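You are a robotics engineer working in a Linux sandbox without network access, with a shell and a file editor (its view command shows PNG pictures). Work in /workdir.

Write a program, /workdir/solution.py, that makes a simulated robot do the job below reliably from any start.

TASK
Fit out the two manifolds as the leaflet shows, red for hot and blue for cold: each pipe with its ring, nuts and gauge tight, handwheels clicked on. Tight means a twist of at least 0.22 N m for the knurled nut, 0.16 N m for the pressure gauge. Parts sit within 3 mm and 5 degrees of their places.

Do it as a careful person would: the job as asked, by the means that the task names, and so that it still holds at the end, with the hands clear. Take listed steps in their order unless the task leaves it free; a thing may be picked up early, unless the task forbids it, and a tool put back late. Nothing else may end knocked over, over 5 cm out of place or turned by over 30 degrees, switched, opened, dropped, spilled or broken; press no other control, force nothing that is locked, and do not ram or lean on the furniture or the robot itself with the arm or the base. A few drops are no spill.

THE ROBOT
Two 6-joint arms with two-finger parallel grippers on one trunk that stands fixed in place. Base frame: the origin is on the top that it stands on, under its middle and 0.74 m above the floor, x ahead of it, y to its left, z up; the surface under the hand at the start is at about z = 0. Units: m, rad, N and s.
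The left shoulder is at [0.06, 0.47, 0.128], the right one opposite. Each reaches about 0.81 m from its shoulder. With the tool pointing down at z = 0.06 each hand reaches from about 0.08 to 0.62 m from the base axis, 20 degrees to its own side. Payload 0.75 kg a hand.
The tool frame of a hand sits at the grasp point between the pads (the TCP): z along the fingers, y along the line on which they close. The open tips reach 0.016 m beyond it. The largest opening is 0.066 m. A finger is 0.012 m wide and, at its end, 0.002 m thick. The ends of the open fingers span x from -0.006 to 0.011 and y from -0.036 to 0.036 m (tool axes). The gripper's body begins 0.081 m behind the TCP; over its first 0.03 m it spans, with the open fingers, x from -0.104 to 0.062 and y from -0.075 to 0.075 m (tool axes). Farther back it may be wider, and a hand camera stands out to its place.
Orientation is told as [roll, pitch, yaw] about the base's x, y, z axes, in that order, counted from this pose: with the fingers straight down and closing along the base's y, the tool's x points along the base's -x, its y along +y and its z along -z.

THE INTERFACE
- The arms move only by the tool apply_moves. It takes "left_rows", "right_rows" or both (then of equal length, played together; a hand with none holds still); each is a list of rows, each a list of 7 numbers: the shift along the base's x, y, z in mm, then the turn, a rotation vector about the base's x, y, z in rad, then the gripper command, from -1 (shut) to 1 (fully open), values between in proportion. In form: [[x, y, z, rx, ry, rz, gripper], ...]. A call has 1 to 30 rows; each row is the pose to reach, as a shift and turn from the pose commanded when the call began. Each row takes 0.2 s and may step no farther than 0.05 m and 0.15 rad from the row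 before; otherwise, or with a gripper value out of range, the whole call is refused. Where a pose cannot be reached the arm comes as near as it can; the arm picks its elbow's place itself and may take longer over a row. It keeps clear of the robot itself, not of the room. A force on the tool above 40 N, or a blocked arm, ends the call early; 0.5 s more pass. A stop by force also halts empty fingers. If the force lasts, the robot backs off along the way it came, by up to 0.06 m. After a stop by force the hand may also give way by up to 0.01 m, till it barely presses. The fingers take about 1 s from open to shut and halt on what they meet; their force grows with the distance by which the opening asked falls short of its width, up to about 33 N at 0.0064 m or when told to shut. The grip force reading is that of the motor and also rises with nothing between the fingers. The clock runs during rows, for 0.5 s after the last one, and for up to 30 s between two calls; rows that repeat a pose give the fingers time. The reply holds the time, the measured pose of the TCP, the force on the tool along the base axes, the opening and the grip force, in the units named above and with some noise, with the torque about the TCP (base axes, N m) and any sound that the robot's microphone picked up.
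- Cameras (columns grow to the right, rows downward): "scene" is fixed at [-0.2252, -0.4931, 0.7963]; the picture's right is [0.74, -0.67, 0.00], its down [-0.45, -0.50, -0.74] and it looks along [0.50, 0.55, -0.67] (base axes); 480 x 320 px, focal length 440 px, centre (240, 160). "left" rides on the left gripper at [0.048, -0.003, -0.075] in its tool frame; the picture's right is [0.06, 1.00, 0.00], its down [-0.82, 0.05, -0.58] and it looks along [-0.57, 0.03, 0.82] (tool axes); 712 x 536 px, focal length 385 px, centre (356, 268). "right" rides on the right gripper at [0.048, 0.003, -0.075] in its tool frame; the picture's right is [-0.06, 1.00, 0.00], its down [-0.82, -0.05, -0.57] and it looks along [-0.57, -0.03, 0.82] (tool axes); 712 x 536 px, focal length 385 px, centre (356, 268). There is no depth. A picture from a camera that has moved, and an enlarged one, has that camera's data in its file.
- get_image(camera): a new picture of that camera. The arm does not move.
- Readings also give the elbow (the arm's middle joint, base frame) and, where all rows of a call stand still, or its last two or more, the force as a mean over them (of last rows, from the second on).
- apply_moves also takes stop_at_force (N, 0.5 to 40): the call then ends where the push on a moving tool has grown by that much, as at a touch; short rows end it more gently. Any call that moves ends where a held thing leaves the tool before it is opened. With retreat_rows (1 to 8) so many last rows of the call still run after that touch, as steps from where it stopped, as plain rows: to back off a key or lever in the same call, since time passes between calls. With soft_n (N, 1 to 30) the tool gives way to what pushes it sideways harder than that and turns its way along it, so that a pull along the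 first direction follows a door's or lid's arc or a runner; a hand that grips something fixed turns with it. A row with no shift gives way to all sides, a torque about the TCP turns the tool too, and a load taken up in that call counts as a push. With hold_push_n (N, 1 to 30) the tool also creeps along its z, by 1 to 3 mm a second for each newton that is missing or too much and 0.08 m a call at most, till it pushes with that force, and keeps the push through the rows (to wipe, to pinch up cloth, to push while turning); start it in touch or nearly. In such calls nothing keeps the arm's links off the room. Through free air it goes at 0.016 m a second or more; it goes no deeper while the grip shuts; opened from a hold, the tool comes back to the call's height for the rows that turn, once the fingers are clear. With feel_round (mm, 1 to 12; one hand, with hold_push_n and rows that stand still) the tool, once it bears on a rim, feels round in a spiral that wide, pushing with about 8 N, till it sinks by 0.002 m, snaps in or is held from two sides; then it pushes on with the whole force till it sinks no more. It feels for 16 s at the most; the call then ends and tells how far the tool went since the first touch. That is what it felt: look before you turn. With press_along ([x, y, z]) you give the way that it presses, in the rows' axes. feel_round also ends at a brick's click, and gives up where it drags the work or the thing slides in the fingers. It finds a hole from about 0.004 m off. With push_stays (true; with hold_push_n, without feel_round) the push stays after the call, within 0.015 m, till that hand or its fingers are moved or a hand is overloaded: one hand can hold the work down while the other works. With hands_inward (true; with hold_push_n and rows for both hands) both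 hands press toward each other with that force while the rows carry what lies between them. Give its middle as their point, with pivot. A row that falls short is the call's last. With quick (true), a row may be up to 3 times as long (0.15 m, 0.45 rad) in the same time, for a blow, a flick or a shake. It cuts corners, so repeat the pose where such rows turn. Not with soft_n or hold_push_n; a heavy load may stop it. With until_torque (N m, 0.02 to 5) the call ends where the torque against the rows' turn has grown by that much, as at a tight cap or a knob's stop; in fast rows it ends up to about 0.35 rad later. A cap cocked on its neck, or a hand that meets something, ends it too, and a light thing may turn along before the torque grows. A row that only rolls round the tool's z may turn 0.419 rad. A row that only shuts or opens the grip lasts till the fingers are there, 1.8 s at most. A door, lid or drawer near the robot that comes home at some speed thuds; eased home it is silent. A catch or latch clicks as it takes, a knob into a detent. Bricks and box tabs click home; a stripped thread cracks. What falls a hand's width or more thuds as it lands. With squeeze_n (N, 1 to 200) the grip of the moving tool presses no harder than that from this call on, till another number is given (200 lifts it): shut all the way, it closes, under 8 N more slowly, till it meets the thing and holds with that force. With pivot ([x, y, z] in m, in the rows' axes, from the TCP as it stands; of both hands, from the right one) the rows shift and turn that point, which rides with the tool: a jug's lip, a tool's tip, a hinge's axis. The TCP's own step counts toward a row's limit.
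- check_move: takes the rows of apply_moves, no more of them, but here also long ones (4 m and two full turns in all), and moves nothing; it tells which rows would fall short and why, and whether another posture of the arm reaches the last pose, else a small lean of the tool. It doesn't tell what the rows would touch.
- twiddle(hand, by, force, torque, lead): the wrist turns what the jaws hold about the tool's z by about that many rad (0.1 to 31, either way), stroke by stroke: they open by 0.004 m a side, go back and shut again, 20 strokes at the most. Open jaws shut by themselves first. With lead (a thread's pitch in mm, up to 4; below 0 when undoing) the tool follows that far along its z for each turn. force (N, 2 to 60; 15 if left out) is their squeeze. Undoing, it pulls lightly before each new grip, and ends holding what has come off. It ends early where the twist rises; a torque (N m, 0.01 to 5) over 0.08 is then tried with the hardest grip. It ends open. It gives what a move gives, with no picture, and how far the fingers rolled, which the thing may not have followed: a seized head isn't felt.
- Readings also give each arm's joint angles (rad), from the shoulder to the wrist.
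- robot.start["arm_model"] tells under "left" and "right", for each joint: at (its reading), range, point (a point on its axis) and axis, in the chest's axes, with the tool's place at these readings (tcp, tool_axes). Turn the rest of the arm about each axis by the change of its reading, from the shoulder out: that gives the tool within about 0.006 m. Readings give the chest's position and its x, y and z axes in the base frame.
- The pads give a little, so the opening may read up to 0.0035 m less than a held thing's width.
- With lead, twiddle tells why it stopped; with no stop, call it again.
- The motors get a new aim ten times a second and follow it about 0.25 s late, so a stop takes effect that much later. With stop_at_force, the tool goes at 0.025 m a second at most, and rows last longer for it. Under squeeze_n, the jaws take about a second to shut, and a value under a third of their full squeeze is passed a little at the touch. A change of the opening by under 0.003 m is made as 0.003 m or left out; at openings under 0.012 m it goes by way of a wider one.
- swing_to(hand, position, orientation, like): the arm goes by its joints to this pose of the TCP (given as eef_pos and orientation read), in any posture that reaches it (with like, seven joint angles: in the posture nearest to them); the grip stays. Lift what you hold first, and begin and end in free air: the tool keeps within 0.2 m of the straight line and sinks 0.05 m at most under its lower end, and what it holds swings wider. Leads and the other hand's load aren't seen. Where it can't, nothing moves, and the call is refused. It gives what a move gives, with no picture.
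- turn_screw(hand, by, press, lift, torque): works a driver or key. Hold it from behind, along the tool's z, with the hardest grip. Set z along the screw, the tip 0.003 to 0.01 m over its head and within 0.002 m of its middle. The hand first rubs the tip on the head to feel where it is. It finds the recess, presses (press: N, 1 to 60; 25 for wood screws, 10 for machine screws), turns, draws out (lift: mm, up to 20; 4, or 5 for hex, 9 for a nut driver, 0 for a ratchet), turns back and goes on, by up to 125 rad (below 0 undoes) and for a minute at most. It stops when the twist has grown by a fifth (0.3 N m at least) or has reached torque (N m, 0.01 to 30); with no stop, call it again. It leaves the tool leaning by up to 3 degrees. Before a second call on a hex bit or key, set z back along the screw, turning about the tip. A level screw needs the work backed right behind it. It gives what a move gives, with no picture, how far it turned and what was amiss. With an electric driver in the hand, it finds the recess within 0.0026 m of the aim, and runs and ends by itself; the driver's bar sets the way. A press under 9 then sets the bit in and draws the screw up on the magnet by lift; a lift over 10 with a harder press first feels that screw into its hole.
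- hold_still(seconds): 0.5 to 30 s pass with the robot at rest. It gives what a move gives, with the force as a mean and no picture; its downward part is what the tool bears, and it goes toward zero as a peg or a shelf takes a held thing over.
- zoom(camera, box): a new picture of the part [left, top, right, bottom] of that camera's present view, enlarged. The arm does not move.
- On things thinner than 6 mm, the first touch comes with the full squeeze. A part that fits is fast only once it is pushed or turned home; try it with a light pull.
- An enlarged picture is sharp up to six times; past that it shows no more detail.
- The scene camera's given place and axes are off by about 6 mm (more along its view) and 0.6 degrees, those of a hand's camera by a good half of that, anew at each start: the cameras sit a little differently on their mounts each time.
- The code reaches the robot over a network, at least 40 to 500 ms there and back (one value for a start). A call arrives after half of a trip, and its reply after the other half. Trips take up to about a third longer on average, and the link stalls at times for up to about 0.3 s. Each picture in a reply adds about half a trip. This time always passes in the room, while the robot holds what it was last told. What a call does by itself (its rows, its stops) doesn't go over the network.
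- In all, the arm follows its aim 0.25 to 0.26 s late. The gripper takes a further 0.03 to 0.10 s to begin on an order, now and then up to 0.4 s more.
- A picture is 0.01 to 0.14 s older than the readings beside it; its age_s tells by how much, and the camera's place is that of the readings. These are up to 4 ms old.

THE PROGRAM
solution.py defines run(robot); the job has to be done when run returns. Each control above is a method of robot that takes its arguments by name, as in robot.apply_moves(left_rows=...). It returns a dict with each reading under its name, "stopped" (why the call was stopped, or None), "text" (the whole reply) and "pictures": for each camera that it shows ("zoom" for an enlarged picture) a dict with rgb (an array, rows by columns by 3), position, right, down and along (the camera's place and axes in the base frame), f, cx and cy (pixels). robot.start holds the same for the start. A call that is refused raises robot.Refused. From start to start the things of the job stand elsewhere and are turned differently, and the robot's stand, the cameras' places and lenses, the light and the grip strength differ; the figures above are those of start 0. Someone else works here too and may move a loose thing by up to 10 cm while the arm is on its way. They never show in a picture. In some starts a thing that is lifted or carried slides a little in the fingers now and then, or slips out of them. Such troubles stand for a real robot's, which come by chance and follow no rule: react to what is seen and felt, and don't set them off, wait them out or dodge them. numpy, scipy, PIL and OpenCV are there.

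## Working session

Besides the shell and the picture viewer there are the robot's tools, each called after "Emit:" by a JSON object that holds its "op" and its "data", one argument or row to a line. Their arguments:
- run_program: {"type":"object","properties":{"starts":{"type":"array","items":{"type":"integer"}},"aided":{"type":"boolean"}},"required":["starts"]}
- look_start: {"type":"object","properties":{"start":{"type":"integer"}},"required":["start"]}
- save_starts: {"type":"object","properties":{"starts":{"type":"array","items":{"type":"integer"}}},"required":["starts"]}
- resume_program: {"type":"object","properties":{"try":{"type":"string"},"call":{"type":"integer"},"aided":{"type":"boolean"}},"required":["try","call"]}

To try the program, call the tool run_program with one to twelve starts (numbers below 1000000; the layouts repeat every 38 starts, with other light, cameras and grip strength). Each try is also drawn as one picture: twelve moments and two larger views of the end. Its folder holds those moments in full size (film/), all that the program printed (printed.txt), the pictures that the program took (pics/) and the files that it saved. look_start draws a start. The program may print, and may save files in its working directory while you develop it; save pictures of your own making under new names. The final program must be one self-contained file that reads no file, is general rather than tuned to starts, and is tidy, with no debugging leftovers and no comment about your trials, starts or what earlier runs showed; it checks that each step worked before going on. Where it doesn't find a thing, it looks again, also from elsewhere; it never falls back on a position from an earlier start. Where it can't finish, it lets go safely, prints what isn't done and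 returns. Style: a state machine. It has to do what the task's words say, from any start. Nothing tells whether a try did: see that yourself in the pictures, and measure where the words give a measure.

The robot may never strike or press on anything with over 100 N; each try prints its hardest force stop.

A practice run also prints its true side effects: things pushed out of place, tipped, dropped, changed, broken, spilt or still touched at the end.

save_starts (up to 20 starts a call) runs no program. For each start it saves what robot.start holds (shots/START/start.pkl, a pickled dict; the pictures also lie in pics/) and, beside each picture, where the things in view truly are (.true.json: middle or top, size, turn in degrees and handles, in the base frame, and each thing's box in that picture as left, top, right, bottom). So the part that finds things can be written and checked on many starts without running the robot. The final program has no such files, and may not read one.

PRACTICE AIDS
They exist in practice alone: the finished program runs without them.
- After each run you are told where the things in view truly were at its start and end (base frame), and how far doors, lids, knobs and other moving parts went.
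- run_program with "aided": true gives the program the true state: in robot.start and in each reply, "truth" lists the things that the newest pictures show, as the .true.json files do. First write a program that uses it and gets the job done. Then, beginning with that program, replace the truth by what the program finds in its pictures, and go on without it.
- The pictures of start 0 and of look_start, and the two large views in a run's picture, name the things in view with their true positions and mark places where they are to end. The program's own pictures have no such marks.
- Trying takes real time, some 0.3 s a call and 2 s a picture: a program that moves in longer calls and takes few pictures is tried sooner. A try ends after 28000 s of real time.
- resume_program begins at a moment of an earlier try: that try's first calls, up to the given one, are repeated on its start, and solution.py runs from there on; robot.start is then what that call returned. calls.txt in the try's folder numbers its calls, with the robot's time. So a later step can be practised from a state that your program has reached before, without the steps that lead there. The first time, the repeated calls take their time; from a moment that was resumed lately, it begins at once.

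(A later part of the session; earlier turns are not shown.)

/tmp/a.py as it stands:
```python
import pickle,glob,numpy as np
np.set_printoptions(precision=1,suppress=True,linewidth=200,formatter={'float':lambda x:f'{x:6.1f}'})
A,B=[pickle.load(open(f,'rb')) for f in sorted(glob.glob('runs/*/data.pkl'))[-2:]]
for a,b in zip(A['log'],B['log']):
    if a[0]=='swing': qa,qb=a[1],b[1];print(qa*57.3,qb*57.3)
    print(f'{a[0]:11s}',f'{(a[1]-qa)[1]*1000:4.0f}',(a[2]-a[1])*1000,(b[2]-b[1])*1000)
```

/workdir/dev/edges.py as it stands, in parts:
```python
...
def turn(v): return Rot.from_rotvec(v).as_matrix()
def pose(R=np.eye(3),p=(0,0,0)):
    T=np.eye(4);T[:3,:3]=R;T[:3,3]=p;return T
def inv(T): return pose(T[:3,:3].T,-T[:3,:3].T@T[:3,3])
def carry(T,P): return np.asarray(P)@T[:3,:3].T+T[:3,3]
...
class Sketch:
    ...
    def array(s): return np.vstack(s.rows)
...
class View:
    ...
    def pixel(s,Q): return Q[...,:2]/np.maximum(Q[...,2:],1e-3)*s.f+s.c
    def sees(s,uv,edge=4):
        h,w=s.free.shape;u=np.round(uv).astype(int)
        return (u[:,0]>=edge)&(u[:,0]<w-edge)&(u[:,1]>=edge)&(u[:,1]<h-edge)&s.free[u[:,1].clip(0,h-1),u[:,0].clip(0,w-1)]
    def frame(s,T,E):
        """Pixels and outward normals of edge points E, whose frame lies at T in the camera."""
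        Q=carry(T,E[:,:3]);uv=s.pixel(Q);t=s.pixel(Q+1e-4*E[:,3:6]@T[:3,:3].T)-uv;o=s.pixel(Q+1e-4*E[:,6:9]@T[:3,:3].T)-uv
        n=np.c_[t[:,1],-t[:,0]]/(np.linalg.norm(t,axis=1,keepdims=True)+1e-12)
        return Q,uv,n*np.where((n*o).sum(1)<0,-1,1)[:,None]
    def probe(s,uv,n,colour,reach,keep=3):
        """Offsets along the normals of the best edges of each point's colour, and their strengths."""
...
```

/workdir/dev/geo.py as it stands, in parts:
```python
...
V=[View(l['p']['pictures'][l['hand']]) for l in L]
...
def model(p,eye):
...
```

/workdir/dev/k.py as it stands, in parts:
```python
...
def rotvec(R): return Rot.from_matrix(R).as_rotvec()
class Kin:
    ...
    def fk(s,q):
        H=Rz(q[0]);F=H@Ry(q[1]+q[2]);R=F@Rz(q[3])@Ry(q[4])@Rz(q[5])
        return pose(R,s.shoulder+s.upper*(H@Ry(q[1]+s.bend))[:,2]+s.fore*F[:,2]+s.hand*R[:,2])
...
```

Emit:
{"op": "run_program", "data": {
  "starts": [0,5],
  "aided": true
}}

```text
start 0: the program ran to its end; ended at 156 s after 100 calls; force stops 0; side effects: none; picture: runs/009_start0/film.png
truly, at the start (base frame, m): pipe stub middle [0.265, 0.315, 0.044], turned -90.0 degrees; copper ring middle [0.214, 0.367, 0.005], turned -176.0 degrees; pipe stub middle [0.385, 0.315, 0.044], turned -90.0 degrees; copper ring middle [0.262, 0.271, 0.005], turned -174.0 degrees; pipe stub middle [0.445, 0.315, 0.044], turned -90.0 degrees; copper ring middle [0.099, 0.284, 0.005], turned 104.0 degrees; pipe stub middle [0.325, 0.315, 0.044], turned -90.0 degrees; copper ring middle [0.499, 0.126, 0.005], turned -166.0 degrees; knurled nut middle [0.114, -0.122, 0.013], turned -5.0 degrees; knurled nut middle [0.409, -0.127, 0.013], turned -133.0 degrees; knurled nut middle [0.167, -0.053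, 0.013], turned -20.0 degrees; knurled nut middle [0.494, -0.293, 0.013], turned 101.0 degrees; valve handwheel middle [0.143, 0.104, 0.01], turned 97.0 degrees; valve handwheel middle [0.451, 0.021, 0.01], turned -101.0 degrees; pressure gauge middle [0.312, -0.114, 0.019], turned 99.0 degrees; subpanel cover middle [0.403, -0.46, 0.016], turned -180.0 degrees
truly, at the end (base frame, m): pipe stub middle [0.265, 0.315, 0.044], turned -90.0 degrees; copper ring middle [0.214, 0.367, 0.005], turned -176.0 degrees; pipe stub middle [0.385, 0.315, 0.044], turned -90.0 degrees; copper ring middle [0.262, 0.271, 0.005], turned -174.0 degrees; copper ring middle [0.099, 0.284, 0.005], turned 104.0 degrees; pipe stub middle [0.325, 0.315, 0.044], turned -90.0 degrees; copper ring middle [0.499, 0.126, 0.005], turned -166.0 degrees; knurled nut middle [0.114, -0.122, 0.013], turned -5.0 degrees; knurled nut middle [0.409, -0.127, 0.013], turned -133.0 degrees; knurled nut middle [0.167, -0.053, 0.013], turned -20.0 degrees; knurled nut middle [0.494, -0.293, 0.013], turned 101.0 degrees; valve handwheel middle [0.143, 0.104, 0.01], turned 97.0 degrees; valve handwheel middle [0.451, 0.021, 0.01], turned -101.0 degrees; pressure gauge middle [0.312, -0.114, 0.019], turned 99.0 degrees; subpanel cover middle [0.403, -0.46, 0.016], turned -180.0 degrees; cable entry middle [0.225, -0.34, 0.017], turned -90.0 degrees

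start 5: the program ran to its end; ended at 135 s after 100 calls; force stops 0; side effects: none; picture: runs/009_start5/film.png
truly, at the start (base frame, m): pipe stub middle [0.265, 0.465, 0.044], turned -90.0 degrees; copper ring middle [0.612, 0.457, 0.005], turned 78.0 degrees; pipe stub middle [0.385, 0.465, 0.044], turned -90.0 degrees; copper ring middle [0.477, 0.343, 0.005], turned -64.0 degrees; pipe stub middle [0.445, 0.465, 0.044], turned -90.0 degrees; copper ring middle [0.309, 0.591, 0.005], turned 80.0 degrees; pipe stub middle [0.325, 0.465, 0.044], turned -90.0 degrees; copper ring middle [0.348, 0.637, 0.005], turned -135.0 degrees; knurled nut middle [0.288, 0.033, 0.013], turned -104.0 degrees; knurled nut middle [0.095, -0.035, 0.013], turned -66.0 degrees; knurled nut middle [0.577, -0.082, 0.013], turned 0.0 degrees; knurled nut middle [0.142, 0.17, 0.013], turned 178.0 degrees; valve handwheel middle [0.065, 0.102, 0.01], turned -104.0 degrees; valve handwheel middle [0.287, -0.08, 0.01], turned -30.0 degrees; pressure gauge middle [0.433, -0.127, 0.019], turned 7.0 degrees; subpanel cover middle [0.403, -0.31, 0.016], turned -180.0 degrees
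truly, at the end (base frame, m): pipe stub middle [0.265, 0.465, 0.044], turned -90.0 degrees; pipe stub middle [0.385, 0.465, 0.044], turned -90.0 degrees; pipe stub middle [0.445, 0.465, 0.044], turned -90.0 degrees; pipe stub middle [0.325, 0.465, 0.044], turned -90.0 degrees; knurled nut middle [0.288, 0.033, 0.013], turned -104.0 degrees; knurled nut middle [0.095, -0.035, 0.013], turned -66.0 degrees; knurled nut middle [0.577, -0.082, 0.013], turned 0.0 degrees; knurled nut middle [0.142, 0.17, 0.013], turned 178.0 degrees; valve handwheel middle [0.065, 0.102, 0.01], turned -104.0 degrees; valve handwheel middle [0.287, -0.08, 0.01], turned -30.0 degrees; pressure gauge middle [0.433, -0.127, 0.019], turned 7.0 degrees; cable entry middle [0.225, -0.19, 0.017], turned -90.0 degrees; leaflet middle [0.647, 0.199, 0.133], turned -91.0 degrees; subpanel cover middle [0.403, -0.31, 0.016], turned -180.0 degrees; cable entry middle [0.225, -0.26, 0.017], turned -90.0 degrees; leaflet middle [0.654, -0.58, 0.133], turned -90.0 degrees
```

```bash
cd /workdir; python3 /tmp/a.py; ls -l --time-style=full-iso runs/009*/data.pkl
```

```text
[ -55.9   14.0   82.7    0.0   83.3  -55.9] [ -40.5   -7.0  109.2    0.0   77.8  -40.5]
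swing          0 [   3.1   -0.8   19.1    1.6    0.0    6.0] [   1.8   -1.1   -2.9    5.0    2.9    0.8]
stair          4 [  -0.1    5.6    9.0   -2.6   -1.7    0.9] [  -0.7   -2.7    0.2   -0.3   -1.8   -2.5]
stair          8 [  -2.8    2.4    3.2    0.2   -0.5   -3.7] [  -2.6   -0.1   -2.9    0.5   -2.3   -2.3]
stair         12 [  -0.4    2.1    2.2   -4.0   -3.2   -2.1] [   0.6   -0.3   -2.5   -4.3   -3.0   -1.8]
stair         16 [  -2.1    4.6   -1.6   -3.2   -4.4    1.7] [  -1.8   -1.2   -0.4   -2.3   -4.5    0.8]
stair         20 [  -3.0    2.2   -1.0   -2.1   -4.3   -2.6] [  -4.6   -0.5   -1.3    0.2   -4.0   -4.2]
stair         24 [  -2.3    1.7    1.2   -2.8   -5.1   -5.1] [  -5.7   -0.1   -2.5   -0.9   -4.7   -6.5]
stair         28 [  -1.4    3.2   -1.8   -1.8   -2.6   -5.4] [  -1.3   -1.6   -3.2   -3.8   -2.7    2.2]
stair         24 [   2.5    7.3    6.0    1.9    2.3    0.6] [   2.1    2.1    3.4   -0.4    1.1   -0.2]
stair         20 [   1.9   10.9   10.2    3.5    7.6    0.4] [   4.4    6.5    9.7   -0.1    4.2    3.9]
stair         16 [   1.1   16.3    8.9    4.0    7.5    2.9] [   3.2   10.6   14.9    0.3   -1.4    4.0]
stair         12 [   3.5   19.3   14.4    1.3    0.6    4.8] [   4.1   14.4   13.0    1.8    2.4    6.2]
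stair          8 [   1.4   23.8   10.3    0.8    4.9    3.1] [   2.7   18.7   14.9    3.6    2.7   -1.0]
stair          4 [   3.9   26.5   13.5    0.1   -2.2    3.9] [   0.6   22.4   12.8    5.7    4.6    0.1]
stair          0 [   3.4   30.6   11.3    0.8   -0.0    5.7] [   2.4   27.2   12.9    0.2    6.0    2.9]
stair         -4 [   5.2   33.7   15.3   -0.3   -0.6   10.1] [   2.9   30.0   13.0    2.6    6.6    6.5]
stair         -8 [   3.0   36.5   15.1    3.2   -0.1    0.8] [  -0.4   31.4   14.0    5.8    3.3   -2.8]
stair        -12 [   0.2   40.1   10.5    5.8    3.8    1.0] [   1.1   29.3   16.0    3.7    2.9   -1.1]
stair        -16 [   2.1   41.3   10.5    5.6    5.0    3.4] [   3.0   30.2   14.5    0.2    3.1    3.4]
stair        -20 [   0.9   43.4   11.3    3.6    6.8    5.8] [   1.4   29.3   13.4    4.6    2.0    4.9]
stair        -16 [  -2.0   35.7    3.4   -0.0   -3.8    2.0] [  -1.3   24.5    7.3   -0.2   -1.7    1.3]
stair        -12 [  -3.5   30.4    2.9   -1.3   -7.8   -1.8] [  -2.7   19.9    1.9   -1.9   -3.7   -1.6]
stair         -8 [  -3.7   26.5    1.8   -1.2   -5.0   -5.5] [  -2.0   15.6    2.5   -1.0   -4.4   -3.0]
stair         -4 [  -3.0   22.4    1.9   -3.6   -5.4   -6.0] [  -2.9   11.3    0.5   -2.7   -0.9   -5.5]
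stair          0 [  -0.9   18.5    1.6   -6.6   -4.8    2.0] [  -1.8    8.2    0.7   -1.1   -4.6   -1.6]
stair          4 [  -3.7   13.6    3.7    0.7   -6.7   -1.2] [  -3.8    3.5   -2.1    0.7   -2.3   -5.8]
stair          8 [  -1.5    9.6   -1.0   -4.5   -1.4   -1.7] [  -4.7    0.2    0.9   -2.5   -6.1   -7.8]
stair         12 [  -3.9    6.7    0.3   -1.0   -3.2   -6.0] [  -2.8   -0.5   -2.6   -1.3   -1.5   -2.8]
hold          12 [  -2.4    6.6    3.6   -2.2   -4.4   -6.3] [  -1.5    1.5    1.3   -1.3    0.4   -3.3]
hold          12 [  -1.9    9.1    4.2   -1.5   -3.0   -5.8] [   0.2    3.5    5.1   -1.5   -0.4   -1.5]
dither6x1      0 [   0.3   21.2    5.6   -0.0    3.5    2.5] [   2.7   15.3    5.0   -1.2   -0.4    3.1]
dither6x1      0 [   0.6   20.5    5.8    0.2   -1.1    0.7] [  -0.2   15.5    5.6   -2.6    0.4    0.5]
dither10x1     0 [  -0.7   20.5    2.8    0.7   -0.8   -0.7] [   1.7   14.4    5.4   -1.1    3.0    0.1]
dither10x1     0 [   1.7   19.2   11.1    1.9   -2.6    1.6] [   1.4   14.9    6.2   -1.2   -1.1    3.8]
dither6x2      0 [   0.3   19.8    9.6   -1.3   -0.8   -2.3] [   1.8   17.5   12.7   -0.6   -3.2    5.1]
dither6x2      0 [   0.8   19.8    9.2   -0.4   -1.0   -2.0] [   2.2   14.1    6.1   -2.8   -1.5    0.9]
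dither14x2     0 [  -0.4   20.6    7.5    0.1    0.8   -3.2] [   1.3   15.8    4.9   -2.5    0.8    4.0]
dither14x2     0 [   1.6   20.8    6.1   -0.4    1.1   -1.1] [  -0.2   15.7    6.4   -1.7    1.4    0.4]
[ -66.2   34.6   53.8    0.0   91.6  -37.5] [ -57.1    6.9   96.4    0.0   76.7  -28.5]
swing          0 [   4.0    8.9    9.1   -3.1    2.4   -4.9] [   5.4   -4.4   21.0   -2.4   -1.9   -6.0]
stair          4 [   0.7    4.8    6.3   -4.8   -4.3   -3.2] [   0.4   -1.7    9.6   -5.0   -5.4   -2.3]
stair          8 [  -2.4    6.5    3.8   -1.9   -3.5   -5.0] [  -0.4    1.3    3.3   -4.5   -2.7    3.0]
stair         12 [  -4.5    2.5    4.0   -1.6   -7.8  -10.0] [  -2.4    1.4   -1.2   -5.5   -2.6   -0.5]
stair         16 [  -2.8    3.4    2.5   -2.6   -4.5   -0.8] [  -1.8   -0.9    1.9   -5.1   -6.2   -4.8]
stair         20 [  -1.3   10.5   -6.7   -4.1    3.9   -1.5] [  -2.4    2.9   -0.3   -0.6   -2.2   -0.9]
stair         24 [  -3.6    5.8    1.5   -2.2   -3.1   -4.5] [  -2.1    1.5   -1.4   -0.5   -6.1   -4.4]
stair         28 [  -2.5    6.0   -0.7   -2.6   -2.8   -5.8] [  -1.8    0.8   -0.8   -3.6   -0.1    2.6]
stair         24 [   0.8   11.8    6.3    1.4   -3.1    0.3] [   1.8    7.2    6.4   -0.1    0.4    2.2]
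stair         20 [   3.5   15.2   13.9    1.2   -2.9    2.8] [   0.6   12.0   11.6    4.4    2.7    0.8]
stair         16 [   3.1   18.0   13.0    1.1    1.1    6.1] [   0.5   15.8   15.6    5.1    1.8    4.2]
stair         12 [   2.4   23.0    7.7    3.3    5.7    6.1] [   1.8   18.8   12.8    4.8    3.5    4.1]
stair          8 [   2.3   26.4   13.0    1.5    1.2   -0.4] [   2.1   23.3   17.0    4.1   -0.9   -0.9]
stair          4 [   4.1   31.0   10.9   -0.5    5.7    3.1] [   2.9   26.9   12.5    3.2    3.5    1.9]
stair          0 [   2.2   33.5   15.1    1.4   -0.9    3.7] [   2.8   30.9    8.1    1.4    7.1    3.9]
stair         -4 [   2.3   37.1   13.4    4.2    2.6    4.7] [   3.5   35.3   11.5    0.2   -0.7    6.7]
stair         -8 [   3.9   40.8    6.1   -1.1    4.4    6.9] [   1.6   37.1   14.1    3.2    1.7   -1.1]
stair        -12 [   2.1   43.9    5.5    1.9    8.8    2.0] [   3.1   40.2   11.6   -0.2    5.4    3.1]
stair        -16 [   0.4   46.4   12.7    5.9    1.6    0.3] [   0.0   39.7   12.6    5.3    5.9    2.6]
stair        -20 [   3.8   50.6    8.1    2.3    6.2    4.5] [   3.4   38.9   13.5    2.8    4.6   -0.5]
stair        -16 [   0.5   45.7   -0.3   -1.4    1.9    0.2] [  -0.4   32.5    8.4   -2.0   -0.6   -4.0]
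stair        -12 [  -2.4   39.4    6.1   -1.0   -4.8   -3.6] [  -2.7   28.5    1.6   -2.5   -1.8   -1.2]
stair         -8 [  -1.6   36.0   -0.1   -3.3   -1.6   -3.8] [  -4.1   23.4    1.1   -0.8   -5.9   -3.9]
stair         -4 [  -3.1   34.2    0.5    1.2   -2.5   -6.1] [  -3.6   19.1   -1.1   -2.0   -3.8   -6.2]
stair          0 [  -1.0   27.7    2.0   -3.0   -3.0   -4.9] [  -1.8   14.6    1.9   -4.9   -7.7   -2.6]
stair          4 [  -3.3   22.8    1.7   -1.0   -4.7   -5.0] [  -3.9   11.1   -4.0   -1.4   -0.4   -2.4]
stair          8 [  -2.6   18.7    3.9   -3.4   -5.6   -5.1] [  -3.4    6.5   -0.4   -0.1   -3.9   -4.1]
stair         12 [  -1.2   16.4    6.0   -5.5   -6.8   -6.3] [  -4.0    3.5   -3.7   -1.2   -2.1   -8.2]
hold          12 [  -1.0   14.9   11.3   -4.5   -8.6   -5.1] [  -3.5    4.2   -0.7    0.1   -1.7   -7.9]
hold          12 [   0.2   15.5   13.2   -4.1   -8.2   -5.8] [  -2.5    6.0    2.9    0.8   -0.0   -8.9]
dither6x1      0 [  -0.8   27.0    9.4   -1.0   -5.6   -1.6] [   0.9   19.0    9.6   -1.4   -0.9    0.3]
dither6x1      0 [   0.0   26.9   -0.1    0.8    6.6   -0.7] [   1.9   18.0    6.4   -0.4    1.5    1.1]
dither10x1     0 [   1.8   26.8    7.2   -0.4    1.1    1.1] [  -1.1   17.8    6.3   -2.6   -0.5    2.6]
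dither10x1     0 [  -0.2   25.5   15.9    1.0  -11.6   -1.0] [  -1.8   17.8    7.8    1.4    1.3   -1.0]
dither6x2      0 [   0.4   24.9    7.4   -0.8   -0.1   -0.4] [  -0.0   19.5    9.6   -1.0   -0.1   -0.6]
dither6x2      0 [  -1.6   25.0    8.6   -0.5    1.4   -2.3] [  -1.2   19.1    5.3    0.5   -0.2   -2.2]
dither14x2     0 [  -0.9   26.1   12.0    1.1   -1.9   -3.6] [   1.3   18.4    6.9   -1.2   -2.0    0.7]
dither14x2     0 [   0.0   22.1    2.4   -1.7    0.6   -1.8] [  -0.4   17.3    7.3   -0.2   -5.3    0.7]
-rw-r--r-- 1 agent agent 30573782 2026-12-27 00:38:51.830870493 +0000 runs/009_start0/data.pkl
-rw-r--r-- 1 agent agent 30573339 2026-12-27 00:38:39.854870055 +0000 runs/009_start5/data.pkl
```

```bash
cd /workdir
cat > /tmp/a.py <<'E'
import sys;sys.path.insert(0,'dev')
from k import *
import pickle,glob
np.set_printoptions(precision=2,suppress=True,linewidth=200)
for f in sorted(glob.glob('runs/009*/data.pkl')):
    D=pickle.load(open(f,'rb'));k=Kin(D['start'],'left');X=[];Y=[]
    for tag,c,q,r in D['log']:
        T=k.fk(q);J=np.array([np.r_[(k.fk(q+d)[:3,3]-T[:3,3]),rotvec(k.fk(q+d)[:3,:3]@T[:3,:3].T)]/1e-6 for d in np.eye(6)*1e-6])
        Y.append(J@np.r_[r['left_wrist_force'],r['left_wrist_torque']]);X.append(q-c)
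    X=np.array(X);Y=np.array(Y);n=len(X)//2
    for s in (slice(0,n),slice(n,None)):
        o=[]
        for j in range(6):
            a=np.polyfit(Y[s,j],X[s,j],1);o.append((1/a[0],a[1]*1000,np.std(np.polyval(a,Y[s,j])-X[s,j])*1000))
        print(np.array(o).T)
# backlash
import geo
p,C=pickle.load(open('dev/geo.pkl','rb'))
D0=geo.D;D=pickle.load(open('runs/009_start0/data.pkl','rb'))
for grp,ref in ((D['pics'][:13],1),(D['pics'][13:],2)):
  E0=C[ref]@inv(geo.V[ref].given);T=None
  for i,pic in grp:
    v=View(pic);v.free=geo.V[0].free
    if T is None:
        tc=geo.V[ref].given;T=pose(E0[:3,:3]@v.given[:3,:3],v.given[:3,3]+C[ref][:3,3]-tc[:3,3])
    else: T=Er@v.given
    for reach in (12,10,8,5,3,2,2,2):
        E,vis,tags=geo.model(p,T[:3,3]);Q,uv,n=v.frame(inv(T),E);m=vis&v.sees(uv)&(Q[:,2]>.03)&(tags!='rim')&(tags!='stemside')
        off,st=v.probe(uv[m],n[m],E[m,9],reach);kk=np.argmax(st*np.exp(-.5*(off/reach*1.5)**2),1);r=off[np.arange(len(kk)),kk];st=st[np.arange(len(kk)),kk]
        w=(st>.04)*np.minimum(st/.12,1)/(1+(r/(reach*.25))**2)
        J=np.array([((v.pixel(carry(inv(T@pose(turn(d[3:]),d[:3])),E[m,:3]))-uv[m])*n[m]).sum(1)/1e-5 for d in np.eye(6)*1e-5]).T
        d=np.linalg.solve(J.T@(J*w[:,None]),J.T@(w*r));T=T@pose(turn(d[3:]),d[:3])
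    Er=T@inv(v.given);tcp=np.array(D['log'][i][3]['left_eef_pos'])
    print(i,D['log'][i][0],(carry(Er,tcp)-tcp)*1000,rotvec(Er[:3,:3])*57.3,m.sum(),np.median(abs(r)).round(2))
E
python3 /tmp/a.py
```

```text
[[200.44 198.12 678.28 102.64 593.56  15.27]
 [  0.2   16.95   6.48   0.19  -0.67   0.68]
 [  1.88   8.96   3.61   1.8    2.89   2.97]]
[[ 206.87  325.37 1943.68  122.13  831.42   13.41]
 [   0.12   22.44    6.55   -0.57   -1.01   -1.47]
 [   1.88   10.8     4.95    2.16    3.88    2.87]]
[[149.51 151.66 363.3  126.26 420.56  26.74]
 [ -0.22  11.43   6.    -0.18   0.26   0.07]
 [  2.02   4.14   3.14   2.03   2.6    3.17]]
[[235.62 163.45 432.21 122.21 750.68  19.35]
 [ -0.21  14.48   6.2    0.08  -0.57  -0.74]
 [  2.1    7.64   3.3    2.24   3.14   2.75]]
0 swing [ 0.27 -2.54  1.83] [ 1.93 -2.51  1.47] 216 0.2
3 stair [ 0.26 -2.41  1.86] [ 1.93 -2.6   1.44] 211 0.23
6 stair [ 0.48 -2.78  1.94] [ 2.04 -2.7   1.36] 194 0.24
10 stair [ 0.59 -2.55  1.81] [ 2.02 -2.67  1.36] 198 0.23
13 stair [ 0.21 -2.3   1.37] [ 1.97 -2.6   1.39] 219 0.2
16 stair [ 0.01 -2.35  1.33] [ 1.92 -2.59  1.44] 242 0.19
19 stair [-0.07 -2.32  1.26] [ 1.89 -2.48  1.49] 264 0.22
22 stair [ 0.05 -2.56  1.5 ] [ 1.87 -2.5   1.49] 247 0.22
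25 stair [ 0.11 -2.61  1.67] [ 1.95 -2.56  1.46] 220 0.21
29 hold [ 0.39 -2.51  1.81] [ 1.94 -2.63  1.4 ] 213 0.22
36 dither14x2 [ 0.36 -2.66  1.52] [ 1.92 -2.58  1.44] 225 0.21
37 dither14x2 [ 0.3  -2.57  1.6 ] [ 1.94 -2.58  1.42] 224 0.23
38 swing [-1.12 -1.11  0.15] [ 1.61 -2.85  1.93] 192 0.25
41 stair [-1.13 -1.42  0.17] [ 1.62 -2.9   1.89] 189 0.21
44 stair [-0.79 -1.32  0.53] [ 1.72 -3.01  1.8 ] 215 0.21
48 stair [-0.78 -1.37  0.38] [ 1.71 -3.    1.79] 221 0.23
51 stair [-0.45 -0.98  0.13] [ 1.67 -2.94  1.85] 184 0.22
54 stair [-1.29 -1.12 -0.17] [ 1.65 -2.91  1.88] 159 0.22
57 stair [-1.56 -1.05 -0.61] [ 1.65 -2.82  1.92] 145 0.22
60 stair [-1.36 -1.08 -0.32] [ 1.57 -2.85  1.89] 145 0.17
63 stair [-1.08 -1.18  0.08] [ 1.59 -2.91  1.86] 167 0.24
67 hold [-1.07 -1.13  0.16] [ 1.68 -2.94  1.81] 207 0.18
74 dither14x2 [-1.06 -1.25 -0.09] [ 1.62 -2.92  1.87] 171 0.2
75 dither14x2 [-1.07 -1.    0.01] [ 1.6  -2.87  1.89] 169 0.21
```

```bash
cd /workdir; ls -la dev; cat dev/k.py; cat solution.py
```

```text
total 252
drwxr-xr-x 3 agent agent   4096 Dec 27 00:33 .
drwxr-xr-x 8 agent agent   4096 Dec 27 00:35 ..
drwxr-xr-x 2 agent agent   4096 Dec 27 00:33 __pycache__
-rw-r--r-- 1 agent agent   1707 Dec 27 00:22 align.py
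-rw-r--r-- 1 agent agent   3166 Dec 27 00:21 ba.py
-rw-r--r-- 1 agent agent   4708 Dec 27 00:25 edges.py
-rw-r--r-- 1 agent agent  12436 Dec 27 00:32 fing.pkl
-rw-r--r-- 1 agent agent   3893 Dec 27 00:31 fing.py
-rw-r--r-- 1 agent agent   5700 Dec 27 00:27 geo.pkl
-rw-r--r-- 1 agent agent   5106 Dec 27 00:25 geo.py
-rw-r--r-- 1 agent agent   2324 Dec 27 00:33 k.py
-rw-r--r-- 1 agent agent   2273 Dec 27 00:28 kin.py
-rw-r--r-- 1 agent agent 137539 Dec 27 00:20 obs.pkl
-rw-r--r-- 1 agent agent  16414 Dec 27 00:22 poses.pkl
-rw-r--r-- 1 agent agent  16414 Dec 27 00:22 poses2.pkl
-rw-r--r-- 1 agent agent   2236 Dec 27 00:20 sfm.py
from edges import *
DOWN=np.diag([-1.,1,-1])
def Rz(a): c,s=np.cos(a),np.sin(a);return np.array([[c,-s,0],[s,c,0],[0,0,1]])
def Ry(a): c,s=np.cos(a),np.sin(a);return np.array([[c,0,s],[0,1,0],[-s,0,c]])
def wrap(a): return (a+np.pi)%(2*np.pi)-np.pi
def rotvec(R): return Rot.from_matrix(R).as_rotvec()
class Kin:
    def __init__(s,start,side):
        m=start['arm_model'][side];s.side=side;P=np.array(m['point'])+start['chest position'];q=m['at']
        s.mirror=np.array([1,1,1,1,1,1.]);s.mirror[[0,3,5]]=np.sign(m['axis'][0][2])
        s.shoulder=P[1];up=P[3]-P[1];s.upper=np.linalg.norm(up);s.fore=np.linalg.norm(P[5]-P[3]);s.hand=np.linalg.norm(np.array(m['tcp'])+start['chest position']-P[5])
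        s.bend=np.arctan2(up@Rz(q[0]*s.mirror[0])[:,0],up[2])-q[1]
    def fk(s,q):
        H=Rz(q[0]);F=H@Ry(q[1]+q[2]);R=F@Rz(q[3])@Ry(q[4])@Rz(q[5])
        return pose(R,s.shoulder+s.upper*(H@Ry(q[1]+s.bend))[:,2]+s.fore*F[:,2]+s.hand*R[:,2])
    def ik(s,T):
        w=T[:3,3]-s.hand*T[:3,2]-s.shoulder;d=np.linalg.norm(w);c=(d*d-s.upper**2-s.fore**2)/(2*s.upper*s.fore)
        if abs(c)>1: return None
        e=np.arccos(c);a=np.arctan2(np.hypot(w[0],w[1]),w[2])-np.arctan2(s.fore*np.sin(e),s.upper+s.fore*c);h=np.arctan2(w[1],w[0])
        W=(Rz(h)@Ry(a+e)).T@T[:3,:3]
        return np.array([h,a-s.bend,e+s.bend,np.arctan2(W[1,2],W[0,2]),np.arccos(np.clip(W[2,2],-1,1)),np.arctan2(W[2,1],-W[2,0])])
    def read(s,r): return pose(Rot.from_euler('xyz',r[s.side+'_orientation']).as_matrix()@DOWN,r[s.side+'_eef_pos'])
def tool(p,ori): return pose(Rot.from_euler('xyz',ori).as_matrix()@DOWN,p)
class Drv:
    def __init__(s,robot,side): s.robot=robot;s.side=side;s.k=Kin(robot.start,side);s.cmd=None;s.g=1;s.log=[]
    def swing(s,p,ori):
        r=s.robot.swing_to(hand=s.side,position=list(map(float,p)),orientation=list(map(float,ori)));s.cmd=tool(p,ori);s.note(r,'swing');return r
    def note(s,r,tag): s.r=r;s.q=s.k.ik(s.k.read(r));s.log.append((tag,s.k.ik(s.cmd),s.q,r))
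    def rows(s,Ts,tag='',**kw):
        rows=[[*((T[:3,3]-s.cmd[:3,3])*1000),*rotvec(T[:3,:3]@s.cmd[:3,:3].T),s.g] for T in Ts]
        r=s.robot.apply_moves(**{s.side+'_rows':[list(map(float,x)) for x in rows]},**kw);s.cmd=Ts[-1];s.note(r,tag);return r
    def joints(s,qs,tag='',**kw): return s.rows([s.k.fk(q) for q in qs],tag,**kw)
import sys;sys.path.insert(0,'/workdir/dev')
from k import *
import pickle
def run(robot):
    y0=[t['centre'][1] for t in robot.start['truth'] if t['name']=='pipe stub'][0]
    d=Drv(robot,'left');pics=[]
    def pic(): pics.append((len(d.log)-1,robot.get_image(camera='left')['pictures']['left']))
    for P,ori in (((.30,y0-.2,.17),(0,0,0)),((.27,y0-.32,.15),(0,0,-.5))):
        d.swing(P,ori);q0=d.k.ik(d.cmd);q=q0.copy();pic()
        st=np.array([.003,.004,.006,.004,.004,.004])
        for n,sg in ((7,1),(12,-1),(8,1)):
            for i in range(n):
                q=q+sg*st;d.joints([q],'stair')
                if i%3==2: pic()
        d.note(robot.hold_still(seconds=3),'hold');d.note(robot.hold_still(seconds=10),'hold');pic()
        amp=np.array([.012,.018,.035,.015,-.015,.015])
        for k,(n,rep) in enumerate(((6,1),(6,1),(10,1),(10,1),(6,2),(6,2),(14,2),(14,2))):
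            sg=(-1)**k
            d.joints([q0+sg*amp*(-1)**i*(1-i/n) for i in range(n+1) for _ in range(rep)],f'dither{n}x{rep}')
            if k>5: pic()
    pickle.dump(dict(log=d.log,pics=pics,start=robot.start),open('data.pkl','wb'))
```

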